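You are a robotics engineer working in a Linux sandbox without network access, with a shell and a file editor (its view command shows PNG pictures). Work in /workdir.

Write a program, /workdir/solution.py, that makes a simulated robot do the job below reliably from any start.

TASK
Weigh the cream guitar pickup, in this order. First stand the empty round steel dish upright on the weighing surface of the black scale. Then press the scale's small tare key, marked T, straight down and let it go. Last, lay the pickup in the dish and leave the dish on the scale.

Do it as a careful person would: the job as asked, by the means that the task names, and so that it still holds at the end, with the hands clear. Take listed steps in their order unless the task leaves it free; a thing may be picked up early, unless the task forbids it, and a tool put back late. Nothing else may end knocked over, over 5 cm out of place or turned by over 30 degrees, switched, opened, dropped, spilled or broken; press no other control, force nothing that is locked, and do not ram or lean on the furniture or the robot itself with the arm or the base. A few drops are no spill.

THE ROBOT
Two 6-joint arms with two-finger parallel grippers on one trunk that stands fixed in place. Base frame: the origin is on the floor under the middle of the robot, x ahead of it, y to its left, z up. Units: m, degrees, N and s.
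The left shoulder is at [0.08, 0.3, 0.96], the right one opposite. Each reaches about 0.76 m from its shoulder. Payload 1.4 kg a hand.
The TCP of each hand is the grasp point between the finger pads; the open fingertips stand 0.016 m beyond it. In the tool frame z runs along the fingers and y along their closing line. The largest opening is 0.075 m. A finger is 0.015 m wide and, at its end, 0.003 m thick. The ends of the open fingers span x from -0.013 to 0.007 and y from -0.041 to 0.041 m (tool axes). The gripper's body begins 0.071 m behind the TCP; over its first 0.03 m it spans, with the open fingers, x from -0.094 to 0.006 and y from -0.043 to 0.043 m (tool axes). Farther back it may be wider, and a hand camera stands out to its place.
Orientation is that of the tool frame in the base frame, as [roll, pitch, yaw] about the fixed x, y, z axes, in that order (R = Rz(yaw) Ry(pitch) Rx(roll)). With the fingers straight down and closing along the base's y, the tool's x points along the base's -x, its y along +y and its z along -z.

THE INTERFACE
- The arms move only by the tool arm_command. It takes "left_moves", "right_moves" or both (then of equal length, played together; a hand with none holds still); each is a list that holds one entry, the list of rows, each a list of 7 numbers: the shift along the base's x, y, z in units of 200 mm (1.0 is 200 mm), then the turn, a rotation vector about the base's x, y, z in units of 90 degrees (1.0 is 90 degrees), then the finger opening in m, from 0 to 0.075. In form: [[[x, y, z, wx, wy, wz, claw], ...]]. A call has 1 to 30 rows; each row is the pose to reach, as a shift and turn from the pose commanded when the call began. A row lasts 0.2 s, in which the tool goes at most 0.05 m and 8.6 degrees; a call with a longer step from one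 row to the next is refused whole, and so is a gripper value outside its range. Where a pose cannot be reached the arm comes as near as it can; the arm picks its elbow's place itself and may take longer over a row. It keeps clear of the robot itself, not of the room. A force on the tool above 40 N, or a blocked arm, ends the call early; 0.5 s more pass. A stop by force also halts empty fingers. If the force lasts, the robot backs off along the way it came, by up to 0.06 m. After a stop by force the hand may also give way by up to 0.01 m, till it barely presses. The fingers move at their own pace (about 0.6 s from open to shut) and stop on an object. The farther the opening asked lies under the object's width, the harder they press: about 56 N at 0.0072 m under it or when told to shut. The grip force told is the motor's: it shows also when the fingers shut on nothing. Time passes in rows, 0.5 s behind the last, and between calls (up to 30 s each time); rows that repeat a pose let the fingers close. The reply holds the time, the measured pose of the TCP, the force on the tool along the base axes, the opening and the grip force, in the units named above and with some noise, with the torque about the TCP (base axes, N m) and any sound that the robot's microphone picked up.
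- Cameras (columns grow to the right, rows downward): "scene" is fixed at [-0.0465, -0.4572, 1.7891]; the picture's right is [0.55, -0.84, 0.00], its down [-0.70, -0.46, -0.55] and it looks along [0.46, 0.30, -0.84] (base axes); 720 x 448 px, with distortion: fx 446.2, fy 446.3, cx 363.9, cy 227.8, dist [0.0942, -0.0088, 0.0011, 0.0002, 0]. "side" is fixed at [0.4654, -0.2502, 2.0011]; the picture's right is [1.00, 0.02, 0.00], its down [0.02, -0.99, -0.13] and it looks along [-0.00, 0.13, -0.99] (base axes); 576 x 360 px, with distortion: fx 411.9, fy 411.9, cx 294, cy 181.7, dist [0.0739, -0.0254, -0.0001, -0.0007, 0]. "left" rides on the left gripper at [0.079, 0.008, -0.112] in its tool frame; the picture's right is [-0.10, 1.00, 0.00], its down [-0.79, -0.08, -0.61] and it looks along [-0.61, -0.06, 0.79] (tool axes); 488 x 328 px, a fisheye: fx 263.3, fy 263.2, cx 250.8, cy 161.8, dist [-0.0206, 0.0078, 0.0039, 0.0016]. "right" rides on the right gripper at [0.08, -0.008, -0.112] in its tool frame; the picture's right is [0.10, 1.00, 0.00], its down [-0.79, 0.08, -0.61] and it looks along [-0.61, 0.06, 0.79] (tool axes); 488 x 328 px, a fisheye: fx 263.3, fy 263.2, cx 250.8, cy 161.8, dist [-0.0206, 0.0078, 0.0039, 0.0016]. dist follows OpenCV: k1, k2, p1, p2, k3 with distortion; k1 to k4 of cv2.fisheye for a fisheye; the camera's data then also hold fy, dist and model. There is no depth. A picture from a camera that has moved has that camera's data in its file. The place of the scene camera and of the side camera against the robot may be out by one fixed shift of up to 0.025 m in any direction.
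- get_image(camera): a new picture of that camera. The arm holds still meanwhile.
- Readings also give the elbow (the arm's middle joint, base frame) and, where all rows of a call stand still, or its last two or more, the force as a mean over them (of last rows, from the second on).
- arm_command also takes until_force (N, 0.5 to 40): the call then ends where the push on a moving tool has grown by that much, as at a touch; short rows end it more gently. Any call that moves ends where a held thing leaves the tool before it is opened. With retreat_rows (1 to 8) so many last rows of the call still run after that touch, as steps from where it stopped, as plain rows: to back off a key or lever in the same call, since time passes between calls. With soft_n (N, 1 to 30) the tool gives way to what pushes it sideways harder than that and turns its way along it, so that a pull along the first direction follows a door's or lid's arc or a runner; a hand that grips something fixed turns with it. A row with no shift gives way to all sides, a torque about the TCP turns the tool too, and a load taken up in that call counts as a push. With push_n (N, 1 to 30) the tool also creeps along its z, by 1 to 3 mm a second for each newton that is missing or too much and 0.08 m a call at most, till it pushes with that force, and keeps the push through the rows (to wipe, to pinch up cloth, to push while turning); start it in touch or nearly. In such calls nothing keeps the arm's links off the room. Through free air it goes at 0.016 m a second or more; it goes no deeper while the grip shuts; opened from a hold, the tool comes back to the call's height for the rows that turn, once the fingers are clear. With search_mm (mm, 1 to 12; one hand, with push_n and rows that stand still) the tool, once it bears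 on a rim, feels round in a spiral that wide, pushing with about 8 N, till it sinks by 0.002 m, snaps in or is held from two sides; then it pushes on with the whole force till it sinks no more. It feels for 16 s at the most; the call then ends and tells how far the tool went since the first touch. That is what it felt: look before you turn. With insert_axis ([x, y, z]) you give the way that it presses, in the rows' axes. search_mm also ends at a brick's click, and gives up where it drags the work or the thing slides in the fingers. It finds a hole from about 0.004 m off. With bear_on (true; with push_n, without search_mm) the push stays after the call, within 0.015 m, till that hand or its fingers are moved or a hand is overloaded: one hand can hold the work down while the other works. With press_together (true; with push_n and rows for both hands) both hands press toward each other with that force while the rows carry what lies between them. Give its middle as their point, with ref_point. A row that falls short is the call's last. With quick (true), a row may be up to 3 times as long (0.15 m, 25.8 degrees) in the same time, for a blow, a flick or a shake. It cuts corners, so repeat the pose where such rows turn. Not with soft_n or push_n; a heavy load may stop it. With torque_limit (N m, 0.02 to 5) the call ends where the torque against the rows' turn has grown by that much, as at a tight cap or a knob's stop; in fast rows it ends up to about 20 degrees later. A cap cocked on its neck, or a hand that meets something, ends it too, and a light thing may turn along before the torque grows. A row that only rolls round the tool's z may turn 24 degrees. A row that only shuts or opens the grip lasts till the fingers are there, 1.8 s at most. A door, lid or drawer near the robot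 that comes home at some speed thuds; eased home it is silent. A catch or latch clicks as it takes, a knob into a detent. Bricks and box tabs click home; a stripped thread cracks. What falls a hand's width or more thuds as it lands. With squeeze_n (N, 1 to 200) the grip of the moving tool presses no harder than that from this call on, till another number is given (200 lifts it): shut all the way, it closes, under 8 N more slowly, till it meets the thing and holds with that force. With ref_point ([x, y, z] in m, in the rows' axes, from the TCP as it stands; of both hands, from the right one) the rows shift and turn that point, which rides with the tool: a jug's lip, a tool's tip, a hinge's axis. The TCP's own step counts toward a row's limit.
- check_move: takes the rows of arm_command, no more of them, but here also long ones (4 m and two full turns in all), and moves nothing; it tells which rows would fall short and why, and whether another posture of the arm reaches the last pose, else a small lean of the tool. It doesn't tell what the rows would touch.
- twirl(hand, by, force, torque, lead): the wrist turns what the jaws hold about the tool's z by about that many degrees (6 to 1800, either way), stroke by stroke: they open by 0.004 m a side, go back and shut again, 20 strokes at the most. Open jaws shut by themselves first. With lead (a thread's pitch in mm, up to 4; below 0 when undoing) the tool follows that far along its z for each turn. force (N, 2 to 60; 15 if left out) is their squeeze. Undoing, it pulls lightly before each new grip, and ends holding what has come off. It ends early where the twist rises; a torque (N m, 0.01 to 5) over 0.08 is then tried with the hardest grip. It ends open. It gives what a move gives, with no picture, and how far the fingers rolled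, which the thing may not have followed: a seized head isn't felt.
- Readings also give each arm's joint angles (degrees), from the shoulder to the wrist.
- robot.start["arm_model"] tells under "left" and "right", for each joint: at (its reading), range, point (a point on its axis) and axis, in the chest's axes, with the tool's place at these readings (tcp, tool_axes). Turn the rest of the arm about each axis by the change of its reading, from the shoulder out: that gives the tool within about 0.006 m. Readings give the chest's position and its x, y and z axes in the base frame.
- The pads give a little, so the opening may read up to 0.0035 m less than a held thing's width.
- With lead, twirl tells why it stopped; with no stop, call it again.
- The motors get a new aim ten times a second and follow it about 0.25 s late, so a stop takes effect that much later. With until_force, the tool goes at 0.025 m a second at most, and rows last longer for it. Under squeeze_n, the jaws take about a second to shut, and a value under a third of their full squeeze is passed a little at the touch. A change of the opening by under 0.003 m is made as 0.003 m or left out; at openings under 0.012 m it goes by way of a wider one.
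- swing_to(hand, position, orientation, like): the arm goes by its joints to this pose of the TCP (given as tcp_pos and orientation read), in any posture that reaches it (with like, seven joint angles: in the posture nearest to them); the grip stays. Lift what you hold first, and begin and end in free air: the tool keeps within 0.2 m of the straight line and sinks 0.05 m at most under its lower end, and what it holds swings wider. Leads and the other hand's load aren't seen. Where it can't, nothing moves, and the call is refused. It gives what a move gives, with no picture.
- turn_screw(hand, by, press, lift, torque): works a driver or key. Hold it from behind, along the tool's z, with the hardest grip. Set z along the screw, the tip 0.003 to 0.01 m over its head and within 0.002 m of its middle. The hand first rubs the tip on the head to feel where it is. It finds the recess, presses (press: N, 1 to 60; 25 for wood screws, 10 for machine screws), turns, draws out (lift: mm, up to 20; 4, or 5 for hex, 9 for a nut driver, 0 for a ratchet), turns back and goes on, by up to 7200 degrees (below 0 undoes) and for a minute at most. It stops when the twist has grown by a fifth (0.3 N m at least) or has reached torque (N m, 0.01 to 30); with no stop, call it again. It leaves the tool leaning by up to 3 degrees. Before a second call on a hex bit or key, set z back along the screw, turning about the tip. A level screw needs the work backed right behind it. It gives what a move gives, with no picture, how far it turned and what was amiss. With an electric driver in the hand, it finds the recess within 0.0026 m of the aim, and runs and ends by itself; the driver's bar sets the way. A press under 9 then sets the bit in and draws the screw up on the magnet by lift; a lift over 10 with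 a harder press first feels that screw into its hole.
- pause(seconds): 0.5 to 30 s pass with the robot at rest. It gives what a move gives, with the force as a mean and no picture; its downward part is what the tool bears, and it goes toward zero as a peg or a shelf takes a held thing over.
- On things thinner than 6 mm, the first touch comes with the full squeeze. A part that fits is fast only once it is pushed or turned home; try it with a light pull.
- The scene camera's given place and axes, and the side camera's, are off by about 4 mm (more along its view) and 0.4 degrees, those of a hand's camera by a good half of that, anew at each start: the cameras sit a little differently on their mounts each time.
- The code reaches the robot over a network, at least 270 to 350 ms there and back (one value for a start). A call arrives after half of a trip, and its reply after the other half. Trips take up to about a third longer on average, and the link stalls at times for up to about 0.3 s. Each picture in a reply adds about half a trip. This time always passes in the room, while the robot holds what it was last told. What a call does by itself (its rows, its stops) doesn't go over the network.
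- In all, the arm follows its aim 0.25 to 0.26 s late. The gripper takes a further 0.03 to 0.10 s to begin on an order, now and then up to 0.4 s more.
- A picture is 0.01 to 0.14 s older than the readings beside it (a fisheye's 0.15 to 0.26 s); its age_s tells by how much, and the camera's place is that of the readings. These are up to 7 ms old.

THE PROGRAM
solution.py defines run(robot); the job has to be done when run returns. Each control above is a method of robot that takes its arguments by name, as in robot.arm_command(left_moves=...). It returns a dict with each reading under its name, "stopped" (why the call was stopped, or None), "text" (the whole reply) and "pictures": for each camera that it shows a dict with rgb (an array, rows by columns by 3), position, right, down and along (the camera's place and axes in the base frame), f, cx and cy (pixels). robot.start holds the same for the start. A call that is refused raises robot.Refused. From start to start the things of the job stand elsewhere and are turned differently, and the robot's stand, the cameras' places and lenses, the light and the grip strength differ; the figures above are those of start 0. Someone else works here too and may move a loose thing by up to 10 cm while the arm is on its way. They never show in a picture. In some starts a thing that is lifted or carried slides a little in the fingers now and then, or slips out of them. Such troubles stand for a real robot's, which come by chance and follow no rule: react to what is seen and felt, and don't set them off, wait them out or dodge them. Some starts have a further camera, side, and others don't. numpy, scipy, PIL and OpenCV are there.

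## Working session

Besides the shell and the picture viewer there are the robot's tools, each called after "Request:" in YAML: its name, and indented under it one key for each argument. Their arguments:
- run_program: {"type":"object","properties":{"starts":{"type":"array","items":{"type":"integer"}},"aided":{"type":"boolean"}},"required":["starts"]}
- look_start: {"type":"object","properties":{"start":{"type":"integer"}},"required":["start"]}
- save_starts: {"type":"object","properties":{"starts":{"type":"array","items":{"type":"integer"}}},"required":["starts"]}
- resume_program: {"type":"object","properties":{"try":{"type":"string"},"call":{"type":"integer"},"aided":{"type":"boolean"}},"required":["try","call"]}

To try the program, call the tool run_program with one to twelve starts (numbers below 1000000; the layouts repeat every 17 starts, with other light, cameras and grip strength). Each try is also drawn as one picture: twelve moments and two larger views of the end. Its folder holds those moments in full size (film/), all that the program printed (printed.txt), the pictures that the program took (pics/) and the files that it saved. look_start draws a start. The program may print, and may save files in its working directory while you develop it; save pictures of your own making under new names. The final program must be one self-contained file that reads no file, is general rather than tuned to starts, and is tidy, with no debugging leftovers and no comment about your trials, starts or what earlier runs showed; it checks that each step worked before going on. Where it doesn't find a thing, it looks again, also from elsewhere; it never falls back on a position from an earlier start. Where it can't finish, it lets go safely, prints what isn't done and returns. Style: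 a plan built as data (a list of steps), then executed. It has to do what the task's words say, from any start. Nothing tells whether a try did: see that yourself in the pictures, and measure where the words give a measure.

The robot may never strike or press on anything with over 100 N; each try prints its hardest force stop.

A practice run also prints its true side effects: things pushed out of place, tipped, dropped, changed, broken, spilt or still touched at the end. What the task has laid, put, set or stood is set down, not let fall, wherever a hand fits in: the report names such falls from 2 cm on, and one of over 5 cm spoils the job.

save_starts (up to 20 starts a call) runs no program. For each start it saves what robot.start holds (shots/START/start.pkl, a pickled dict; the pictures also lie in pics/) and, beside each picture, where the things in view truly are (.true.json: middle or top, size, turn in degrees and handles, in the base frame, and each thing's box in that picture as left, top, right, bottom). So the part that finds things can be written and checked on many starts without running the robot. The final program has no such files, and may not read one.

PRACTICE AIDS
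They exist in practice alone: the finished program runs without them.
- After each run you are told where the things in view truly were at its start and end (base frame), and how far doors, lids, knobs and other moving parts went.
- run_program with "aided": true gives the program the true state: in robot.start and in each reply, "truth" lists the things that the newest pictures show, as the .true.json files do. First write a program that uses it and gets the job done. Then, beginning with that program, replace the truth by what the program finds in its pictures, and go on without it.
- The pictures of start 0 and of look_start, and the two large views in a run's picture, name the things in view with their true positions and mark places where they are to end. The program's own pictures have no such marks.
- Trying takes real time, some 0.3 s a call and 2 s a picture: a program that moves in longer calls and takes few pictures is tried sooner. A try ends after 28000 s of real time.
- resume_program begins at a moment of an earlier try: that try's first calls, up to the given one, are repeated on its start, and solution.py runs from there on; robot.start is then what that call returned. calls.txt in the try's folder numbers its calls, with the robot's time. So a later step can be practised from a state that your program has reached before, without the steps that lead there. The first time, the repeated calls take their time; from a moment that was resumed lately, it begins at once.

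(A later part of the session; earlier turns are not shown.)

Request:
run_program:
  starts: [1005,1009,1022,1026,1020,1021]
  aided: true

```text
start 1005: the program ran to its end; ended at 182 s after 76 calls; force stops 0; side effects: none; picture: runs/022_start1005/film.png
truly, at the start (base frame, m): steel parts dish middle [0.532, -0.451, 0.921], turned 110.0 degrees; bench scale pan top [0.608, -0.138, 0.918], turned -90.0 degrees; bench scale tare button middle [0.504, -0.193, 0.919], slid to -0.0 (shut 0.0, open 0.002); cream humbucker pickup middle [0.596, -0.29, 0.909], turned -56.0 degrees; parts dish top [0.532, -0.451, 0.914], turned 110.0 degrees
truly, at the end (base frame, m): steel parts dish middle [0.605, -0.14, 0.939], turned 146.0 degrees; bench scale pan top [0.608, -0.138, 0.918], turned -90.0 degrees; bench scale tare button middle [0.504, -0.193, 0.919], slid to -0.0 (shut 0.0, open 0.002); cream humbucker pickup middle [0.61, -0.14, 0.941], turned -74.0 degrees; parts dish top [0.605, -0.14, 0.932], turned 146.0 degrees; bench scale middle [0.59, -0.138, 0.909], turned -90.0 degrees; potentiometer middle [0.794, -0.362, 1.073], turned 180.0 degrees; amber control knob middle [0.795, -0.362, 0.993], turned -180.0 degrees; potentiometer middle [0.794, -0.265, 1.073], turned 180.0 degrees; black control knob middle [0.794, -0.265, 0.993], turned -180.0 degrees; third second parts cabinet drawer middle [0.813, -0.361, 1.002], slid to 0.0 (shut 0.0, open 0.125); second second parts cabinet drawer middle [0.813, -0.361, 1.075], slid to 0.0 (shut 0.0, open 0.125); third left parts cabinet drawer middle [0.813, -0.264, 1.002], slid to 0.0 (shut 0.0, open 0.125); second left parts cabinet drawer middle [0.813, -0.264, 1.075], slid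 to 0.0 (shut 0.0, open 0.125); bottom second parts cabinet drawer middle [0.813, -0.361, 0.929], slid to 0.0 (shut 0.0, open 0.125); third third parts cabinet drawer middle [0.813, -0.458, 1.002], slid to 0.0 (shut 0.0, open 0.125)
truly, parts that move: bench scale tare button slides from 0 (shut) to 2 (open) mm: -0 at the start, -0 to 2 on the way, -0 at the end; third second parts cabinet drawer slides from 0 (shut) to 125 (open) mm: 0 at the start, 0 to 0 on the way, 0 at the end; second second parts cabinet drawer slides from 0 (shut) to 125 (open) mm: 0 at the start, 0 to 0 on the way, 0 at the end; third left parts cabinet drawer slides from 0 (shut) to 125 (open) mm: 0 at the start, 0 to 0 on the way, 0 at the end; bottom second parts cabinet drawer slides from 0 (shut) to 125 (open) mm: 0 at the start, 0 to 0 on the way, 0 at the end; second left parts cabinet drawer slides from 0 (shut) to 125 (open) mm: 0 at the start, 0 to 0 on the way, 0 at the end; third third parts cabinet drawer slides from 0 (shut) to 125 (open) mm: 0 at the start, 0 to 0 on the way, 0 at the end; bottom left parts cabinet drawer slides from 0 (shut) to 125 (open) mm: 0 at the start, 0 to 0 on the way, 0 at the end
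Done: the pickup lies in the dish on the tared scale.

start 1009: the program ran to its end; ended at 197 s after 84 calls; force stops 0; side effects: none; picture: runs/022_start1009/film.png
truly, at the start (base frame, m): steel parts dish middle [0.628, -0.339, 0.921], turned -91.0 degrees; bench scale pan top [0.608, 0.014, 0.918], turned -90.0 degrees; bench scale tare button middle [0.504, -0.041, 0.919], slid to -0.0 (shut 0.0, open 0.002); cream humbucker pickup middle [0.692, -0.163, 0.909], turned -100.0 degrees; parts dish top [0.628, -0.339, 0.914], turned -91.0 degrees; bench scale middle [0.59, 0.014, 0.909], turned -90.0 degrees; bottom left parts cabinet drawer middle [0.813, -0.264, 0.929], slid to 0.0 (shut 0.0, open 0.125); bottom second parts cabinet drawer middle [0.813, -0.361, 0.929], slid to 0.0 (shut 0.0, open 0.125); third left parts cabinet drawer middle [0.813, -0.264, 1.002], slid to 0.0 (shut 0.0, open 0.125); third second parts cabinet drawer middle [0.813, -0.361, 1.002], slid to 0.0 (shut 0.0, open 0.125); right cupboard door middle [0.457, -0.425, 0.47], turned to 0.0 degrees (shut 0.0, open 105.0); tremolo spring middle [0.8, -0.482, 0.916], turned -171.0 degrees; tremolo spring middle [0.812, -0.458, 0.916], turned -180.0 degrees; spare bridge post middle [0.8, -0.459, 0.995], turned -171.0 degrees; bottom third parts cabinet drawer middle [0.813, -0.458, 0.929], slid to 0.0 (shut 0.0, open 0.125); spare bridge post middle [0.812, -0.435, 0.995], turned 180.0 degrees
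truly, at the end (base frame, m): steel parts dish middle [0.61, 0.017, 0.939], turned -46.0 degrees; bench scale pan top [0.608, 0.014, 0.918], turned -90.0 degrees; bench scale tare button middle [0.504, -0.041, 0.919], slid to -0.0 (shut 0.0, open 0.002); cream humbucker pickup middle [0.611, 0.018, 0.941], turned -61.0 degrees; parts dish top [0.61, 0.017, 0.932], turned -46.0 degrees; bench scale middle [0.59, 0.014, 0.909], turned -90.0 degrees; amber control knob middle [0.795, -0.362, 0.993], turned -180.0 degrees; third second parts cabinet drawer middle [0.813, -0.361, 1.002], slid to 0.0 (shut 0.0, open 0.125); second second parts cabinet drawer middle [0.813, -0.361, 1.075], slid to 0.0 (shut 0.0, open 0.125); bottom second parts cabinet drawer middle [0.813, -0.361, 0.929], slid to 0.0 (shut 0.0, open 0.125); third left parts cabinet drawer middle [0.813, -0.264, 1.002], slid to 0.0 (shut 0.0, open 0.125); third third parts cabinet drawer middle [0.813, -0.458, 1.002], slid to 0.0 (shut 0.0, open 0.125); second left parts cabinet drawer middle [0.813, -0.264, 1.075], slid to 0.0 (shut 0.0, open 0.125); second third parts cabinet drawer middle [0.813, -0.458, 1.075], slid to 0.0 (shut 0.0, open 0.125); top second parts cabinet drawer middle [0.813, -0.361, 1.148], slid to 0.0 (shut 0.0, open 0.125); bottom left parts cabinet drawer middle [0.813, -0.264, 0.929], slid to 0.0 (shut 0.0, open 0.125)
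truly, parts that move: bench scale tare button slides from 0 (shut) to 2 (open) mm: -0 at the start, -0 to 2 on the way, -0 at the end; bottom left parts cabinet drawer slides from 0 (shut) to 125 (open) mm: 0 at the start, 0 to 0 on the way, 0 at the end; bottom second parts cabinet drawer slides from 0 (shut) to 125 (open) mm: 0 at the start, 0 to 0 on the way, 0 at the end; third left parts cabinet drawer slides from 0 (shut) to 125 (open) mm: 0 at the start, 0 to 0 on the way, 0 at the end; third second parts cabinet drawer slides from 0 (shut) to 125 (open) mm: 0 at the start, 0 to 0 on the way, 0 at the end; right cupboard door turns from 0 (shut) to 105 (open) degrees: 0 at the start, 0 to 0 on the way, 0 at the end; bottom third parts cabinet drawer slides from 0 (shut) to 125 (open) mm: 0 at the start, 0 to 0 on the way, 0 at the end; second left parts cabinet drawer slides from 0 (shut) to 125 (open) mm: 0 at the start, 0 to 0 on the way, 0 at the end
Done: the pickup lies in the dish on the tared scale.

start 1022: the program ran to its end; ended at 197 s after 85 calls; force stops 0; side effects: none; picture: runs/022_start1022/film.png
truly, at the start (base frame, m): steel parts dish middle [0.537, -0.456, 0.921], turned 104.0 degrees; bench scale pan top [0.608, -0.138, 0.918], turned -90.0 degrees; bench scale tare button middle [0.504, -0.193, 0.919], slid to -0.0 (shut 0.0, open 0.002); cream humbucker pickup middle [0.596, -0.29, 0.909], turned -56.0 degrees; parts dish top [0.537, -0.456, 0.914], turned 104.0 degrees
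truly, at the end (base frame, m): steel parts dish middle [0.607, -0.142, 0.939], turned 138.0 degrees; bench scale pan top [0.608, -0.138, 0.918], turned -90.0 degrees; bench scale tare button middle [0.504, -0.193, 0.919], slid to -0.0 (shut 0.0, open 0.002); cream humbucker pickup middle [0.612, -0.144, 0.941], turned -73.0 degrees; parts dish top [0.607, -0.142, 0.932], turned 138.0 degrees; bench scale middle [0.59, -0.138, 0.909], turned -90.0 degrees; amber control knob middle [0.795, -0.362, 0.993], turned -180.0 degrees; black control knob middle [0.794, -0.265, 0.993], turned -180.0 degrees; third second parts cabinet drawer middle [0.813, -0.361, 1.002], slid to 0.0 (shut 0.0, open 0.125); second second parts cabinet drawer middle [0.813, -0.361, 1.075], slid to 0.0 (shut 0.0, open 0.125); third left parts cabinet drawer middle [0.813, -0.264, 1.002], slid to 0.0 (shut 0.0, open 0.125); second left parts cabinet drawer middle [0.813, -0.264, 1.075], slid to 0.0 (shut 0.0, open 0.125); bottom second parts cabinet drawer middle [0.813, -0.361, 0.929], slid to 0.0 (shut 0.0, open 0.125); third third parts cabinet drawer middle [0.813, -0.458, 1.002], slid to 0.0 (shut 0.0, open 0.125); top second parts cabinet drawer middle [0.813, -0.361, 1.148], slid to 0.0 (shut 0.0, open 0.125); second third parts cabinet drawer middle [0.813, -0.458, 1.075], slid to 0.0 (shut 0.0, open 0.125)
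truly, parts that move: bench scale tare button slides from 0 (shut) to 2 (open) mm: -0 at the start, -0 to 2 on the way, -0 at the end; third second parts cabinet drawer slides from 0 (shut) to 125 (open) mm: 0 at the start, 0 to 0 on the way, 0 at the end; second second parts cabinet drawer slides from 0 (shut) to 125 (open) mm: 0 at the start, 0 to 0 on the way, 0 at the end; third left parts cabinet drawer slides from 0 (shut) to 125 (open) mm: 0 at the start, 0 to 0 on the way, 0 at the end; bottom second parts cabinet drawer slides from 0 (shut) to 125 (open) mm: 0 at the start, 0 to 0 on the way, 0 at the end; second left parts cabinet drawer slides from 0 (shut) to 125 (open) mm: 0 at the start, 0 to 0 on the way, 0 at the end; third third parts cabinet drawer slides from 0 (shut) to 125 (open) mm: 0 at the start, 0 to 0 on the way, 0 at the end; bottom left parts cabinet drawer slides from 0 (shut) to 125 (open) mm: 0 at the start, 0 to 0 on the way, 0 at the end
Done: the pickup lies in the dish on the tared scale.

start 1026: the program ran to its end; ended at 196 s after 84 calls; force stops 0; side effects: none; picture: runs/022_start1026/film.png
truly, at the start (base frame, m): steel parts dish middle [0.628, -0.339, 0.921], turned -91.0 degrees; bench scale pan top [0.608, 0.014, 0.918], turned -90.0 degrees; bench scale tare button middle [0.504, -0.041, 0.919], slid to -0.0 (shut 0.0, open 0.002); cream humbucker pickup middle [0.692, -0.163, 0.909], turned -100.0 degrees; parts dish top [0.628, -0.339, 0.914], turned -91.0 degrees; bench scale middle [0.59, 0.014, 0.909], turned -90.0 degrees; black control knob middle [0.794, -0.265, 0.993], turned -180.0 degrees; amber control knob middle [0.795, -0.362, 0.993], turned -180.0 degrees; bottom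 left parts cabinet drawer middle [0.813, -0.264, 0.929], slid to 0.0 (shut 0.0, open 0.125); bottom second parts cabinet drawer middle [0.813, -0.361, 0.929], slid to 0.0 (shut 0.0, open 0.125); third left parts cabinet drawer middle [0.813, -0.264, 1.002], slid to 0.0 (shut 0.0, open 0.125); third second parts cabinet drawer middle [0.813, -0.361, 1.002], slid to 0.0 (shut 0.0, open 0.125); potentiometer middle [0.794, -0.265, 1.073], turned 180.0 degrees; right cupboard door middle [0.457, -0.425, 0.47], turned to 0.0 degrees (shut 0.0, open 105.0); potentiometer middle [0.794, -0.362, 1.073], turned 180.0 degrees; tremolo spring middle [0.8, -0.482, 0.916], turned -171.0 degrees
truly, at the end (base frame, m): steel parts dish middle [0.61, 0.017, 0.939], turned -38.0 degrees; bench scale pan top [0.608, 0.014, 0.918], turned -90.0 degrees; bench scale tare button middle [0.504, -0.041, 0.919], slid to -0.0 (shut 0.0, open 0.002); cream humbucker pickup middle [0.612, 0.018, 0.941], turned -60.0 degrees; parts dish top [0.61, 0.017, 0.932], turned -38.0 degrees; bench scale middle [0.59, 0.014, 0.909], turned -90.0 degrees; amber control knob middle [0.795, -0.362, 0.993], turned -180.0 degrees; potentiometer middle [0.794, -0.362, 1.073], turned 180.0 degrees; potentiometer middle [0.794, -0.265, 1.073], turned 180.0 degrees; black control knob middle [0.794, -0.265, 0.993], turned -180.0 degrees; third second parts cabinet drawer middle [0.813, -0.361, 1.002], slid to 0.0 (shut 0.0, open 0.125); second second parts cabinet drawer middle [0.813, -0.361, 1.075], slid to 0.0 (shut 0.0, open 0.125); bottom second parts cabinet drawer middle [0.813, -0.361, 0.929], slid to 0.0 (shut 0.0, open 0.125); third left parts cabinet drawer middle [0.813, -0.264, 1.002], slid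 to 0.0 (shut 0.0, open 0.125); third third parts cabinet drawer middle [0.813, -0.458, 1.002], slid to 0.0 (shut 0.0, open 0.125); second left parts cabinet drawer middle [0.813, -0.264, 1.075], slid to 0.0 (shut 0.0, open 0.125)
truly, parts that move: bench scale tare button slides from 0 (shut) to 2 (open) mm: -0 at the start, -0 to 2 on the way, -0 at the end; bottom left parts cabinet drawer slides from 0 (shut) to 125 (open) mm: 0 at the start, 0 to 0 on the way, 0 at the end; bottom second parts cabinet drawer slides from 0 (shut) to 125 (open) mm: 0 at the start, 0 to 0 on the way, 0 at the end; third left parts cabinet drawer slides from 0 (shut) to 125 (open) mm: 0 at the start, 0 to 0 on the way, 0 at the end; third second parts cabinet drawer slides from 0 (shut) to 125 (open) mm: 0 at the start, 0 to 0 on the way, 0 at the end; right cupboard door turns from 0 (shut) to 105 (open) degrees: 0 at the start, 0 to 0 on the way, 0 at the end; second left parts cabinet drawer slides from 0 (shut) to 125 (open) mm: 0 at the start, 0 to 0 on the way, 0 at the end; second second parts cabinet drawer slides from 0 (shut) to 125 (open) mm: 0 at the start, 0 to 0 on the way, 0 at the end
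Done: the pickup lies in the dish on the tared scale.

start 1020: the program ran to its end; ended at 192 s after 83 calls; force stops 0; side effects: none; picture: runs/022_start1020/film.png
truly, at the start (base frame, m): steel parts dish middle [0.529, -0.377, 0.921], turned -102.0 degrees; bench scale pan top [0.608, 0.03, 0.918], turned -90.0 degrees; bench scale tare button middle [0.504, -0.025, 0.919], slid to -0.0 (shut 0.0, open 0.002); cream humbucker pickup middle [0.644, -0.17, 0.909], turned 64.0 degrees; parts dish top [0.529, -0.377, 0.914], turned -102.0 degrees; bench scale middle [0.59, 0.03, 0.909], turned -90.0 degrees
truly, at the end (base frame, m): steel parts dish middle [0.61, 0.029, 0.939], turned -30.0 degrees; bench scale pan top [0.608, 0.03, 0.918], turned -90.0 degrees; bench scale tare button middle [0.504, -0.025, 0.919], slid to -0.0 (shut 0.0, open 0.002); cream humbucker pickup middle [0.605, 0.026, 0.941], turned 119.0 degrees; parts dish top [0.61, 0.029, 0.932], turned -30.0 degrees; bench scale middle [0.59, 0.03, 0.909], turned -90.0 degrees; amber control knob middle [0.795, -0.362, 0.993], turned -180.0 degrees; black control knob middle [0.794, -0.265, 0.993], turned -180.0 degrees; neck screw middle [0.778, -0.268, 0.915], turned -171.0 degrees; third second parts cabinet drawer middle [0.813, -0.361, 1.002], slid to 0.0 (shut 0.0, open 0.125); second second parts cabinet drawer middle [0.813, -0.361, 1.075], slid to 0.0 (shut 0.0, open 0.125); third left parts cabinet drawer middle [0.813, -0.264, 1.002], slid to 0.0 (shut 0.0, open 0.125); second left parts cabinet drawer middle [0.813, -0.264, 1.075], slid to 0.0 (shut 0.0, open 0.125); bottom second parts cabinet drawer middle [0.813, -0.361, 0.929], slid to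 0.0 (shut 0.0, open 0.125); third third parts cabinet drawer middle [0.813, -0.458, 1.002], slid to 0.0 (shut 0.0, open 0.125); second third parts cabinet drawer middle [0.813, -0.458, 1.075], slid to 0.0 (shut 0.0, open 0.125)
truly, parts that move: bench scale tare button slides from 0 (shut) to 2 (open) mm: -0 at the start, -0 to 2 on the way, -0 at the end; third second parts cabinet drawer slides from 0 (shut) to 125 (open) mm: 0 at the start, 0 to 0 on the way, 0 at the end; second second parts cabinet drawer slides from 0 (shut) to 125 (open) mm: 0 at the start, 0 to 0 on the way, 0 at the end; third left parts cabinet drawer slides from 0 (shut) to 125 (open) mm: 0 at the start, 0 to 0 on the way, 0 at the end; second left parts cabinet drawer slides from 0 (shut) to 125 (open) mm: 0 at the start, 0 to 0 on the way, 0 at the end; bottom second parts cabinet drawer slides from 0 (shut) to 125 (open) mm: 0 at the start, 0 to 0 on the way, 0 at the end; bottom left parts cabinet drawer slides from 0 (shut) to 125 (open) mm: 0 at the start, 0 to 0 on the way, 0 at the end; top left parts cabinet drawer slides from 0 (shut) to 125 (open) mm: 0 at the start, 0 to 0 on the way, 0 at the end
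Done: the pickup lies in the dish on the tared scale.

start 1021: the program ran to its end; ended at 249 s after 118 calls; force stops 0; side effects: none; picture: runs/022_start1021/film.png
truly, at the start (base frame, m): steel parts dish middle [0.636, -0.367, 0.921], turned -14.0 degrees; bench scale pan top [0.608, 0.016, 0.918], turned -90.0 degrees; bench scale tare button middle [0.504, -0.039, 0.919], slid to -0.0 (shut 0.0, open 0.002); cream humbucker pickup middle [0.687, -0.21, 0.909], turned 98.0 degrees; parts dish top [0.636, -0.367, 0.914], turned -14.0 degrees; bench scale middle [0.59, 0.016, 0.909], turned -90.0 degrees
truly, at the end (base frame, m): steel parts dish middle [0.607, 0.021, 0.939], turned 39.0 degrees; bench scale pan top [0.608, 0.016, 0.918], turned -90.0 degrees; bench scale tare button middle [0.504, -0.039, 0.919], slid to -0.0 (shut 0.0, open 0.002); cream humbucker pickup middle [0.615, 0.024, 0.941], turned 121.0 degrees; parts dish top [0.607, 0.021, 0.932], turned 39.0 degrees; bench scale middle [0.59, 0.016, 0.909], turned -90.0 degrees; amber control knob middle [0.795, -0.362, 0.993], turned -180.0 degrees; neck screw middle [0.778, -0.268, 0.915], turned -171.0 degrees; third second parts cabinet drawer middle [0.813, -0.361, 1.002], slid to 0.0 (shut 0.0, open 0.125); second second parts cabinet drawer middle [0.813, -0.361, 1.075], slid to 0.0 (shut 0.0, open 0.125); third left parts cabinet drawer middle [0.813, -0.264, 1.002], slid to 0.0 (shut 0.0, open 0.125); bottom second parts cabinet drawer middle [0.813, -0.361, 0.929], slid to 0.0 (shut 0.0, open 0.125); second left parts cabinet drawer middle [0.813, -0.264, 1.075], slid to 0.0 (shut 0.0, open 0.125); third third parts cabinet drawer middle [0.813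, -0.458, 1.002], slid to 0.0 (shut 0.0, open 0.125); second third parts cabinet drawer middle [0.813, -0.458, 1.075], slid to 0.0 (shut 0.0, open 0.125); top second parts cabinet drawer middle [0.813, -0.361, 1.148], slid to 0.0 (shut 0.0, open 0.125)
truly, parts that move: bench scale tare button slides from 0 (shut) to 2 (open) mm: -0 at the start, -0 to 2 on the way, -0 at the end; third second parts cabinet drawer slides from 0 (shut) to 125 (open) mm: 0 at the start, 0 to 0 on the way, 0 at the end; second second parts cabinet drawer slides from 0 (shut) to 125 (open) mm: 0 at the start, 0 to 0 on the way, 0 at the end; third left parts cabinet drawer slides from 0 (shut) to 125 (open) mm: 0 at the start, 0 to 0 on the way, 0 at the end; second left parts cabinet drawer slides from 0 (shut) to 125 (open) mm: 0 at the start, 0 to 0 on the way, 0 at the end; bottom second parts cabinet drawer slides from 0 (shut) to 125 (open) mm: 0 at the start, 0 to 0 on the way, 0 at the end; bottom left parts cabinet drawer slides from 0 (shut) to 125 (open) mm: 0 at the start, 0 to 0 on the way, 0 at the end; top left parts cabinet drawer slides from 0 (shut) to 125 (open) mm: 0 at the start, 0 to 0 on the way, 0 at the end
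Trying to lay the pickup in the dish: the move ended early: stopped in row 7 (right hand): the held thing left the tool; the commanded pose is now the measured one.
Trying to lay the pickup in the dish: the move ended early: stopped in row 6 (right hand): the held thing left the tool; the commanded pose is now the measured one.
Done: the pickup lies in the dish on the tared scale.
```

```bash
cd /workdir/runs; for r in 022*; do echo $r; awk '/^GRASP/{f=1} /== set_down/{f=0} f' $r/dbg.txt | grep -vE "^(LOOK|== (take|approach)$| settle)" | sed -E 's/g\[.*\] e\[/e[/' | cut -c1-120 | head -24; done
```

```text
022_start1005
GRASP cost 1.6 Grip(name='pickup', opening=0.075, least_gap=0.06, most_gap=0.072, release=0.011, weight=1.2)
  #52 t133 n8 e[-0.4  0.7 -2.6] a0.3 F[ 4.5 -1.1  0.5] gap 74.8/0   
MEASURE #53 pickup score 0.79 [ 579.3 -293.5  901.7] tilt 0.0 vs expected [1.  0.6 0. ] [0.  0.  1.1] ERR [ 2.   0.  -0.
  #54 t137 n8 e[-0.9  0.5  1. ] a0.2 F[-0.4  0.   0.2] gap 74.8/0   
GRAZE score 0.66 shift in camera axes [ 2.8  0.1 -0.4]
  #56 t139 n3 e[ 0.1 -0.1 -0.2] a0.1 F[ 3.3 -1.8 -0.2] gap 74.8/0   
  #57 t142 n6 e[-0.3 -0.6 -0.4] a0.2 F[ 0.4 -1.2  1. ] gap 74.8/0   
  #58 t144 n3 e[ 0.1 -0.7 -0.6] a0.3 F[ 0.9 -0.7  2.4] gap 66.6/56   
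  #59 t146 n6 e[ 0.   2.2 -3.1] a0.7 F[ 2.1  0.8 -3. ] gap 66.6/57   
  #60 t148 n1 e[ 0.1  2.  -3.1] a0.6 F[ 2.4 -0.1 -1.8] gap 66.6/57   
  #61 t152 n13 e[-1.5 -0.4 14.1] a1.3 F[ 0.7 -0.8  1.5] gap 66.6/57   
  #62 t154 n3 e[-1.8 -0.9 -1. ] a0.2 F[-2.2 -1.1  0.2] gap 66.6/57   
MEASURE #63 dish score 0.52 [ 590.  -141.7  913.9] tilt 1.6 vs expected [-0.4  4.5 -3.4] [0.4 1.6 0. ] ERR [ 1.7  1.9 -6
  #64 t157 n7 e[-2.5  0.1 -1.1] a0.4 F[ 0.6 -0.6 -0.2] gap 66.6/56   
022_start1009
GRASP cost 2.2 Grip(name='pickup', opening=0.075, least_gap=0.06, most_gap=0.072, release=0.011, weight=1.2)
  #55 t137 n5 e[-1.4 -0.4  0. ] a0.2 F[-8.6 -3.7 -2.1] gap 74.6/0   
MEASURE #56 pickup score 0.74 [ 685.  -145.9  904.1] tilt 0.0 vs expected [2.9 2.1 0. ] [ 0.  0. -2.] ERR [5.7 1.2 0. ] 
  #57 t141 n6 e[ 1.4 -0.5  1. ] a0.3 F[-7.9 -3.5 -1.6] gap 74.6/0   
GRAZE score 0.49 shift in camera axes [-2.1  1.8 -2.4]
  #59 t143 n2 e[-0.4 -0.1 -5. ] a0.6 F[7.6 3.2 0. ] gap 74.6/0   
  #60 t145 n1 e[-0.2  0.8 -1.9] a0.2 F[7.5 3.1 1.3] gap 74.6/0   
  #61 t146 n1 e[-0.1 -0.1  1.3] a0.1 F[6.1 2.2 1.8] gap 74.6/0   
  #62 t149 n6 e[-1.1  0.7  8.1] a0.6 F[-9.  -1.8 -0.9] gap 74.6/0   
  #63 t150 n1 e[2.3 0.  2.9] a0.7 F[5.2 2.  3.1] gap 74.6/0   
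  #64 t152 n3 e[5.8 0.4 1.7] a1.3 F[-0.3  0.9  1.7] gap 66.7/50   
  #65 t155 n6 e[-1.8 -1.3 -7.2] a1.4 F[ 7.4  2.1 -0.1] gap 66.7/49   
  #66 t156 n1 e[-1.3 -1.2 -5.8] a1.1 F[-0.3 -0.6 -3.5] gap 66.7/50   
  #67 t158 n1 e[-0.3 -0.6 -0.6] a0.3 F[-1.9 -1.3 -3.5] gap 66.7/50   
  #68 t162 n15 e[-1.3 -0.7  2.3] a0.3 F[ 2.7  1.8 -0.8] gap 66.7/50   
  #69 t164 n2 e[ 0.2 -1.   1.5] a0.5 F[-3.7 -1.5 -4.6] gap 66.7/50   
MEASURE #70 dish score 0.57 [598.8  34.1 921.4] tilt 1.3 vs expected [-0.3 10.2  0.6] [-0.4 -1.2  0. ] ERR [ 3.4  2.4 -0
  #71 t168 n7 e[ 0.5 -0.3  7.6] a1.0 F[2.1 0.8 0.2] gap 66.7/50   
  #72 t169 n2 e[ 0.  -0.3  1.9] a0.4 F[2.3 1.5 0.7] gap 66.7/50   
022_start1020
GRASP cost 2.6 Grip(name='pickup', opening=0.075, least_gap=0.06, most_gap=0.072, release=0.011, weight=1.2)
  #54 t132 n9 e[-0.5  0.2  2.1] a0.3 F[-5.9 -1.8 -1.4] gap 75.0/0   
MEASURE #55 pickup score 0.82 [ 656.3 -172.8  903.7] tilt 0.0 vs expected [ 2.  -0.9  0. ] [0.  0.  0.8] ERR [ 1.7 -2.  
  #56 t136 n7 e[-0.1  0.1 -3.6] a0.3 F[1.1 0.9 0.7] gap 75.0/0   
  #57 t137 n2 e[-0.3 -1.1  1.9] a0.3 F[12.   5.1  2. ] gap 75.0/0   
  #58 t139 n2 e[ 0.5  1.4 -2.2] a0.4 F[3.3 1.2 0.6] gap 75.0/0   
  #59 t140 n1 e[-0.5 -0.9  0.7] a0.3 F[-2.1 -0.9 -1.2] gap 75.0/0   
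GRAZE score 0.65 shift in camera axes [-1.3  1.9 -2.6]
  #61 t142 n2 e[-0.3  0.1 -1. ] a0.2 F[3.7 2.1 0.4] gap 75.0/0   
  #62 t145 n6 e[-0.7 -0.5  3.8] a0.5 F[-2.2 -0.1  1.6] gap 75.0/0   
  #63 t146 n1 e[0.2 0.7 0.7] a0.3 F[-6.9 -1.9 -1. ] gap 75.0/0   
  #64 t148 n3 e[1.7 1.2 1.5] a0.5 F[-3.6 -0.5 -0.1] gap 66.6/56   
  #65 t151 n6 e[-1.3 -1.3 -4.8] a0.8 F[ 2.6  1.3 -1.2] gap 66.6/56   
  #66 t152 n1 e[ 0.3 -0.6 -2.7] a0.2 F[ 2.   0.4 -2.6] gap 66.6/56   
  #67 t158 n19 e[-1.3 -1.9 14.5] a1.4 F[-3.8 -3.2 -2.5] gap 66.6/56   
  #68 t159 n3 e[-1.7 -0.7 -0.1] a0.4 F[0.1 0.7 0.2] gap 66.6/57   
MEASURE #69 dish score 0.48 [621.3  26.4 921.9] tilt 1.2 vs expected [-0.5  4.8 -0. ] [-1.1 -0.4  0. ] ERR [ 0.3 -1.4  0
  #70 t163 n7 e[-1.4 -3.8 -1.1] a0.7 F[-3.8 -3.  -1.9] gap 66.6/56   
  #71 t164 n1 e[-0.2  1.1 -0.2] a0.3 F[-5.7 -3.7 -3.4] gap 66.6/56   
022_start1021
GRASP cost 1.6 Grip(name='pickup', opening=0.075, least_gap=0.06, most_gap=0.072, release=0.011, weight=1.2)
  #55 t130 n2 e[-1.6  0.7  1.8] a0.2 F[-2.7  0.2  0.5] gap 74.4/0   
MEASURE #56 pickup score 0.77 [ 680.8 -204.3  902.7] tilt 0.0 vs expected [ 0.2 -0.1  0. ] [ 0.   0.  -1.1] ERR [-2.2 -3
  #57 t133 n6 e[-2.5  0.4 -3.4] a0.8 F[-5.9 -0.5  0.3] gap 74.4/0   
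  #58 t135 n2 e[ 1.1 -0.9  1.1] a0.5 F[-5.  -1.8 -1.5] gap 74.4/0   
GRAZE score 0.51 shift in camera axes [ 0.6  1.6 -0.7]
  #60 t137 n2 e[0.9 0.1 1.2] a0.4 F[ 2.1 -0.3  0.4] gap 74.4/0   
  #61 t139 n5 e[ 2.4 -0.8  6. ] a1.0 F[-3.6 -0.5 -0.1] gap 74.4/0   
  #62 t141 n2 e[-0.1  0.1 -2. ] a0.4 F[-6.5 -0.9 -0.5] gap 74.4/0   
  #63 t143 n3 e[ 0.7 -0.2 -1.5] a0.3 F[-4.4 -0.4  0.6] gap 67.1/54   
== take TROUBLE the move ended early: stopped in row 7 (right hand): the held thing left the tool; the commanded pose is
== move_pickup TROUBLE the move ended early: stopped in row 7 (right hand): the held thing left the tool; the commanded 
== recover
== let_go
  #65 t146 n1 e[ 0.1 -0.1  0.1] a0.1 F[-5.4 -1.2 -0.7] gap 0.0/42   
  #66 t148 n3 e[ 0.1 -0.4  0.3] a0.1 F[-1.5  0.4  0.1] gap 10.9/0   
  #67 t150 n1 e[ 0.2 -0.1  0.2] a0.0 F[-6.1 -1.2 -1.5] gap 10.9/0   
  #68 t152 n6 e[ 2.1 -0.1 -7.9] a0.7 F[ 0.  -0.9 -2.3] gap 10.9/0   
== move_pickup
  #69 t154 n3 e[ 1.   0.1 -0.8] a0.3 F[-2.   0.6 -2.4] gap 74.9/0   
SPOT pickup [ 669.6 -207.7  902.7] 97.3 score 0.79 ERR [-1.4 -3.4  0. ] yaw 0.6 true tilt 0
GRASP cost 1.6 Grip(name='pickup', opening=0.075, least_gap=0.06, most_gap=0.072, release=0.011, weight=1.2)
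  #71 t158 n4 e[ 2.9 -0.1  0.8] a0.1 F[0.8 0.  1.6] gap 74.9/0   
MEASURE #72 pickup score 0.81 [ 668.6 -206.1  902.7] tilt 0.0 vs expected [-1.   1.6  0. ] [ 0.   0.  -1.2] ERR [-2.4 -1
022_start1022
GRASP cost 1.6 Grip(name='pickup', opening=0.075, least_gap=0.06, most_gap=0.072, release=0.011, weight=1.2)
  #58 t142 n8 e[-0.3  0.9 -2.3] a0.6 F[ 8.4 -0.1  2.2] gap 74.5/0   
MEASURE #59 pickup score 0.83 [ 580.4 -295.1  901.4] tilt 0.0 vs expected [ 1.3 -0.6  0. ] [0.  0.  1.3] ERR [ 1.8 -2.8 
  #60 t146 n8 e[-1.7 -0.9 -2.1] a0.7 F[-2.2  0.3  0.5] gap 74.5/0   
  #61 t148 n2 e[ 1.7 -0.4  1.3] a0.3 F[ 4.3 -1.4  0.7] gap 74.5/0   
  #62 t149 n1 e[-0.6 -0.5 -1.3] a0.1 F[ 3.8 -0.8  0.6] gap 74.5/0   
GRAZE score 0.78 shift in camera axes [ 1.3  0.8 -1.7]
  #64 t151 n1 e[-0.3 -0.3 -0.7] a0.2 F[ 4.  -1.4  0.5] gap 74.5/0   
  #65 t154 n6 e[0.4 0.2 2.1] a0.4 F[0.  0.1 1.8] gap 74.5/0   
  #66 t155 n1 e[-0.7 -0.8 -1.9] a0.1 F[-0.3 -1.3  0.3] gap 74.5/0   
  #67 t157 n3 e[-0.7 -0.7 -1.9] a0.3 F[ 0.1 -1.1  1.9] gap 66.8/57   
  #68 t160 n6 e[-1.3  0.2 -3.5] a0.7 F[ 0.5  0.8 -2.6] gap 66.8/57   
  #69 t161 n1 e[-0.6  0.1 -1.8] a0.4 F[-1.3  0.6 -3.1] gap 66.8/57   
  #70 t165 n13 e[-0.7 -1.  13.2] a1.1 F[-0.3 -0.5  0.5] gap 66.8/57   
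  #71 t167 n3 e[-0.9 -1.5 -0.7] a0.3 F[ 0.4 -0.6  1.9] gap 66.8/57   
MEASURE #72 dish score 0.54 [ 592.3 -144.1  914.5] tilt 1.9 vs expected [ 1.2  2.3 -3.5] [0.2 1.9 0. ] ERR [ 0.9  0.3 -5
  #73 t171 n7 e[-2.3 -1.4 -1.2] a0.4 F[-0.5 -0.1  0.3] gap 66.8/57   
022_start1026
GRASP cost 2.0 Grip(name='pickup', opening=0.075, least_gap=0.06, most_gap=0.072, release=0.011, weight=1.2)
  #58 t140 n5 e[ 0.8 -0.8  2.3] a0.5 F[-0.3  0.   1. ] gap 75.0/0   
MEASURE #59 pickup score 0.80 [ 684.7 -148.6  903.3] tilt 0.0 vs expected [2.9 2.7 0. ] [ 0.   0.  -1.7] ERR [4.9 1.  0.
  #60 t144 n6 e[-0.4 -0.   1.2] a0.3 F[-8.3 -4.6 -2.8] gap 75.0/0   
GRAZE score 0.54 shift in camera axes [-1.2  1.3 -2.5]
  #62 t146 n1 e[-0.3 -0.3 -0.5] a0.3 F[4.2 1.1 1. ] gap 75.0/0   
  #63 t148 n5 e[-1.   0.  -0.9] a0.2 F[-8.5 -2.5 -1.2] gap 75.0/0   
  #64 t150 n3 e[ 0.   0.2 -0.7] a0.2 F[-5.  -0.6 -0.8] gap 67.1/50   
  #65 t153 n6 e[-0.5 -2.5 -0.7] a0.4 F[9.1 2.6 0.7] gap 67.1/50   
  #66 t155 n2 e[-1.6 -1.9 -3.2] a0.5 F[-3.6 -2.2 -2.4] gap 67.1/50   
  #67 t156 n1 e[-0.9  0.4  0.9] a0.3 F[-7.5 -3.5 -2.8] gap 67.1/50   
  #68 t161 n14 e[ 0.1  1.2 -0.2] a0.3 F[4.9 1.3 0.5] gap 67.0/50   
  #69 t162 n1 e[ 0.6  0.4 -0.3] a0.3 F[5.7 3.9 0.9] gap 67.1/50   
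MEASURE #70 dish score 0.52 [596.9  29.3 919.2] tilt 1.9 vs expected [-1.4  6.1 -0.7] [-0.2  1.9  0. ] ERR [ 1.5 -0.1 -2
  #71 t166 n8 e[0.3 0.3 6. ] a0.3 F[-0.4 -1.3  0.3] gap 67.1/50   
  #72 t167 n2 e[ 0.4 -0.5  0.2] a0.2 F[5.1 2.7 2.1] gap 67.1/50   
```

```bash
cd /workdir/runs; for f in $(grep -l "left the tool" 01[0-6]_*/dbg.txt 02*/dbg.txt); do echo "$f"; grep -B12 "== take TROUBLE.*left the tool\|== move_.* TROUBLE.*left the tool" $f | grep -E "gap (6[0-9]|3[0-9]|[0-9])\.|TROUBLE" | grep -v "== move_pickup" | cut -c1-140 | tail -4; done; grep -B3 -A3 -i "left the tool" 022_start1021/calls.txt | head -20
```

```text
015_start114/dbg.txt
  #66 t141 n3 g[ 575.  -239.1  922.7] e[-0.3  0.9  0.5] a0.2 F[0.1 1.9 1.6] gap 34.6/59   
== take TROUBLE the move ended early: stopped in row 8 (right hand): the held thing left the tool; the commanded pose is now the measured on
016_start125/dbg.txt
  #75 t169 n3 g[ 636.5 -199.   926. ] e[ 2.  -0.3  1.5] a0.4 F[-1.   0.3  1.6] gap 66.5/50   
== take TROUBLE the move ended early: stopped in row 7 (right hand): the held thing left the tool; the commanded pose is now the measured on
021_start1005/dbg.txt
  #95 t209 n3 g[ 577.6 -295.5  923.2] e[-0.7  0.5 -0.7] a0.2 F[-2.8 -0.3  1. ] gap 66.6/57   
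== take TROUBLE the move ended early: stopped in row 8 (right hand): the held thing left the tool; the commanded pose is now the measured on
022_start1021/dbg.txt
  #80 t172 n3 g[ 658.3 -206.3  923.2] e[1.9 0.3 2.1] a0.7 F[-3.7 -0.4  0.8] gap 66.8/54   
  #81 t175 n6 g[ 642.6 -207.7  965.3] e[-0.2 -0.4 -9.3] a1.1 F[ 1.7 -1.3 -3.1] gap 66.8/54   
  #82 t176 n1 g[ 642.6 -207.7  965.3] e[ 0.  -0.8 -8.4] a1.0 F[-1.3 -0.7 -3.2] gap 66.8/54   
  #83 t178 n1 g[ 642.6 -207.7  965.3] e[ 0.6 -0.2  1.9] a0.3 F[ 4.7  0.8 -0.8] gap 66.8/54   
```

```bash
cd /workdir/runs/022_start1021; awk '/^GRASP/{f=1} f' dbg.txt | grep -vE "^(LOOK|== (take|approach)$| settle)" | cut -c1-150 | sed -n 20,75p
```

```text
  #69 t154 n3 g[ 584.6 -219.3 1006.9] e[ 1.   0.1 -0.8] a0.3 F[-2.   0.6 -2.4] gap 74.9/0   
SPOT pickup [ 669.6 -207.7  902.7] 97.3 score 0.79 ERR [-1.4 -3.4  0. ] yaw 0.6 true tilt 0
GRASP cost 1.6 Grip(name='pickup', opening=0.075, least_gap=0.06, most_gap=0.072, release=0.011, weight=1.2)
  #71 t158 n4 g[ 637.9 -211.7  973.2] e[ 2.9 -0.1  0.8] a0.1 F[0.8 0.  1.6] gap 74.9/0   
MEASURE #72 pickup score 0.81 [ 668.6 -206.1  902.7] tilt 0.0 vs expected [-1.   1.6  0. ] [ 0.   0.  -1.2] ERR [-2.4 -1.8  0. ] yaw -0.6 true tilt 0
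  #73 t162 n6 g[ 648.9 -208.2  945.2] e[-0.  -0.6 -3.9] a0.5 F[-5.9 -0.7 -1. ] gap 74.9/0   
  #74 t163 n2 g[ 648.9 -208.2  945.2] e[ 0.9 -0.4 -2.2] a0.3 F[5.7 1.2 0.1] gap 74.9/0   
  #75 t165 n1 g[ 648.9 -208.2  945.2] e[-0.7  0.8  0.3] a0.2 F[ 2.1  0.6 -0.2] gap 74.9/0   
GRAZE score 0.51 shift in camera axes [0.7 1.5 0.9]
  #77 t167 n2 g[ 648.8 -207.3  945.2] e[-0.  -0.4  0.4] a0.2 F[ 1.2 -0.2 -0.7] gap 74.9/0   
  #78 t169 n5 g[ 658.3 -206.3  923.2] e[-0.1 -0.1  4.8] a0.3 F[-5.1 -1.9  0.8] gap 74.9/0   
  #79 t170 n1 g[ 658.3 -206.3  923.2] e[1.5 0.1 1.9] a0.5 F[-0.3 -0.7  1.5] gap 74.9/0   
  #80 t172 n3 g[ 658.3 -206.3  923.2] e[1.9 0.3 2.1] a0.7 F[-3.7 -0.4  0.8] gap 66.8/54   
  #81 t175 n6 g[ 642.6 -207.7  965.3] e[-0.2 -0.4 -9.3] a1.1 F[ 1.7 -1.3 -3.1] gap 66.8/54   
  #82 t176 n1 g[ 642.6 -207.7  965.3] e[ 0.  -0.8 -8.4] a1.0 F[-1.3 -0.7 -3.2] gap 66.8/54   
  #83 t178 n1 g[ 642.6 -207.7  965.3] e[ 0.6 -0.2  1.9] a0.3 F[ 4.7  0.8 -0.8] gap 66.8/54   
== move_pickup TROUBLE the move ended early: stopped in row 6 (right hand): the held thing left the tool; the commanded pose is now the measured one
== recover
== let_go
  #85 t182 n1 g[ 622.9 -142.1 1009.9] e[0.  0.  0.1] a0.0 F[-0.9 -0.1  0.5] gap 0.0/41   
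  #86 t184 n3 g[ 622.9 -142.1 1009.9] e[0.  0.1 0.1] a0.0 F[-1.4 -0.4 -1.1] gap 10.9/0   
  #87 t185 n1 g[ 622.9 -142.  1010. ] e[0.  0.  0.1] a0.0 F[-1.9 -0.2 -1.2] gap 10.9/0   
  #88 t187 n6 g[ 601.  -147.2 1060. ] e[ 0.2 -0.4 -4.2] a0.6 F[ 0.9 -0.5 -2.7] gap 10.9/0   
== move_pickup
  #89 t190 n4 g[ 575.2 -155.1  989.4] e[-0.6  1.3  1. ] a0.3 F[0.3 1.6 1.6] gap 74.9/0   
SPOT pickup [ 606.  -160.6  902.7] 78.5 score 0.90 ERR [-2.5 -2.6  0. ] yaw -0.2 true tilt 0
GRASP cost 1.6 Grip(name='pickup', opening=0.075, least_gap=0.06, most_gap=0.072, release=0.011, weight=1.2)
  #91 t196 n7 g[ 574.6 -154.2  973.3] e[ 0.2 -0.9 -1.3] a0.4 F[5.6 2.4 1. ] gap 74.9/0   
MEASURE #92 pickup score 0.77 [ 607.  -159.4  902.7] tilt 0.0 vs expected [1.  1.2 0. ] [ 0.   0.  -0.8] ERR [-1.5 -1.4  0. ] yaw -1.0 true tilt 0
  #93 t200 n7 g[ 587.6 -155.2  945.3] e[-1.8 -1.4 -0.3] a0.4 F[-3.   0.6 -0.2] gap 74.9/0   
  #94 t201 n1 g[ 587.6 -155.2  945.3] e[ 0.7  1.8 -0.1] a0.2 F[-5.  -3.  -1.7] gap 74.9/0   
GRAZE score 0.59 shift in camera axes [-0.1  0.4 -3.2]
  #96 t203 n2 g[ 587.5 -155.5  945.3] e[1.2 0.9 0.4] a0.2 F[1.6 0.7 0. ] gap 74.9/0   
  #97 t206 n6 g[ 596.8 -157.5  923.3] e[3.3 1.  6.2] a1.1 F[-2.8 -0.4  0.7] gap 74.9/0   
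  #98 t207 n1 g[ 596.8 -157.5  923.3] e[-0.4  0.3 -2.5] a0.2 F[-2.2 -0.8  1.4] gap 74.9/0   
  #99 t209 n3 g[ 596.8 -157.5  923.3] e[ 0.1 -0.  -2.5] a0.1 F[3.3 2.1 4. ] gap 67.1/53   
  #100 t212 n6 g[ 580.  -153.8  960.8] e[-1.3 -2.1 -2.4] a0.6 F[ 1.1 -0.9 -2.8] gap 67.1/54   
  #101 t213 n1 g[ 580.  -153.8  960.8] e[-0.6 -1.5 -1.1] a0.3 F[-2.3 -1.6 -3.4] gap 67.1/54   
  #102 t217 n16 g[ 573.5    7.8 1001.8] e[-3.8 -2.8 -1.2] a1.2 F[-6.9 -4.7 -2.7] gap 66.8/52   
  #103 t219 n1 g[ 573.5    7.8 1001.8] e[-0.7 -2.1  1. ] a0.4 F[-0.5  0.4  0.3] gap 66.8/53   
MEASURE #104 dish score 0.47 [603.2  28.5 918.6] tilt 0.4 vs expected [ 1.9  4.1 -1.1] [-0.2  0.3  0. ] ERR [ 3.1 -0.4 -2. ] yaw -39.7 true tilt 0
  #105 t222 n7 g[586.5  18.7 970.7] e[-2.6 -2.1  1.4] a0.5 F[-4.1 -3.4 -1.4] gap 66.8/52   
  #106 t223 n1 g[586.5  18.7 970.7] e[ 2.   0.5 -0.1] a0.2 F[-7.2 -4.3 -3.1] gap 66.8/53   
== set_down
  #107 t225 n3 g[591.   21.3 958.7] e[1.7 0.6 0.4] a0.3 F[-1.2 -0.8  0.7] gap 66.8/52   
  #108 t228 n6 g[593.9  23.1 950.7] e[1.8 1.1 6.7] a1.2 F[-4.5 -4.1  0.4] gap 66.8/52   
  #109 t229 n3 g[593.9  23.1 946.7] e[ 5.3  2.2 10.5] a2.2 F[1.6 0.5 2.2] gap 66.8/52   
== let_go
  #110 t231 n2 g[599.2  25.3 957.1] e[-0.1  0.   0.5] a0.1 F[ 0.3 -0.2  0.1] gap 66.8/52   
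  #111 t233 n3 g[599.2  25.3 957.1] e[ 0.  -0.1  0.5] a0.1 F[-0.3 -0.2  0.6] gap 74.9/0   
  #112 t234 n1 g[599.2  25.2 957.6] e[ 0.1 -0.1 -0. ] a0.1 F[ 0.3 -1.  -0.9] gap 74.9/0   
  #113 t237 n6 g[ 579.7   13.5 1007.6] e[ 0.2  0.5 -8.2] a0.9 F[ 1.4  0.2 -1.9] gap 74.9/0   
  #114 t239 n3 g[ 522.9  -23.2 1030.3] e[-1.   0.  -2.5] a0.5 F[2.  1.9 0. ] gap 74.9/0   
SPOT dish [600.7  23.3 920.9] 0.0 score 0.49 ERR [ 0.3 -4.8  0. ] yaw -39.5 true tilt 0
  #116 t242 n1 g[ 530.8  -16.7 1031.5] e[-0.5  0.4  3.5] a0.4 F[-6.6 -4.2 -3.4] gap 74.9/0   
SPOT pickup [609.9  32.7 934.9] 121.8 score 0.93 ERR [1.6 1.5 0. ] yaw 0.2 true tilt 0
```

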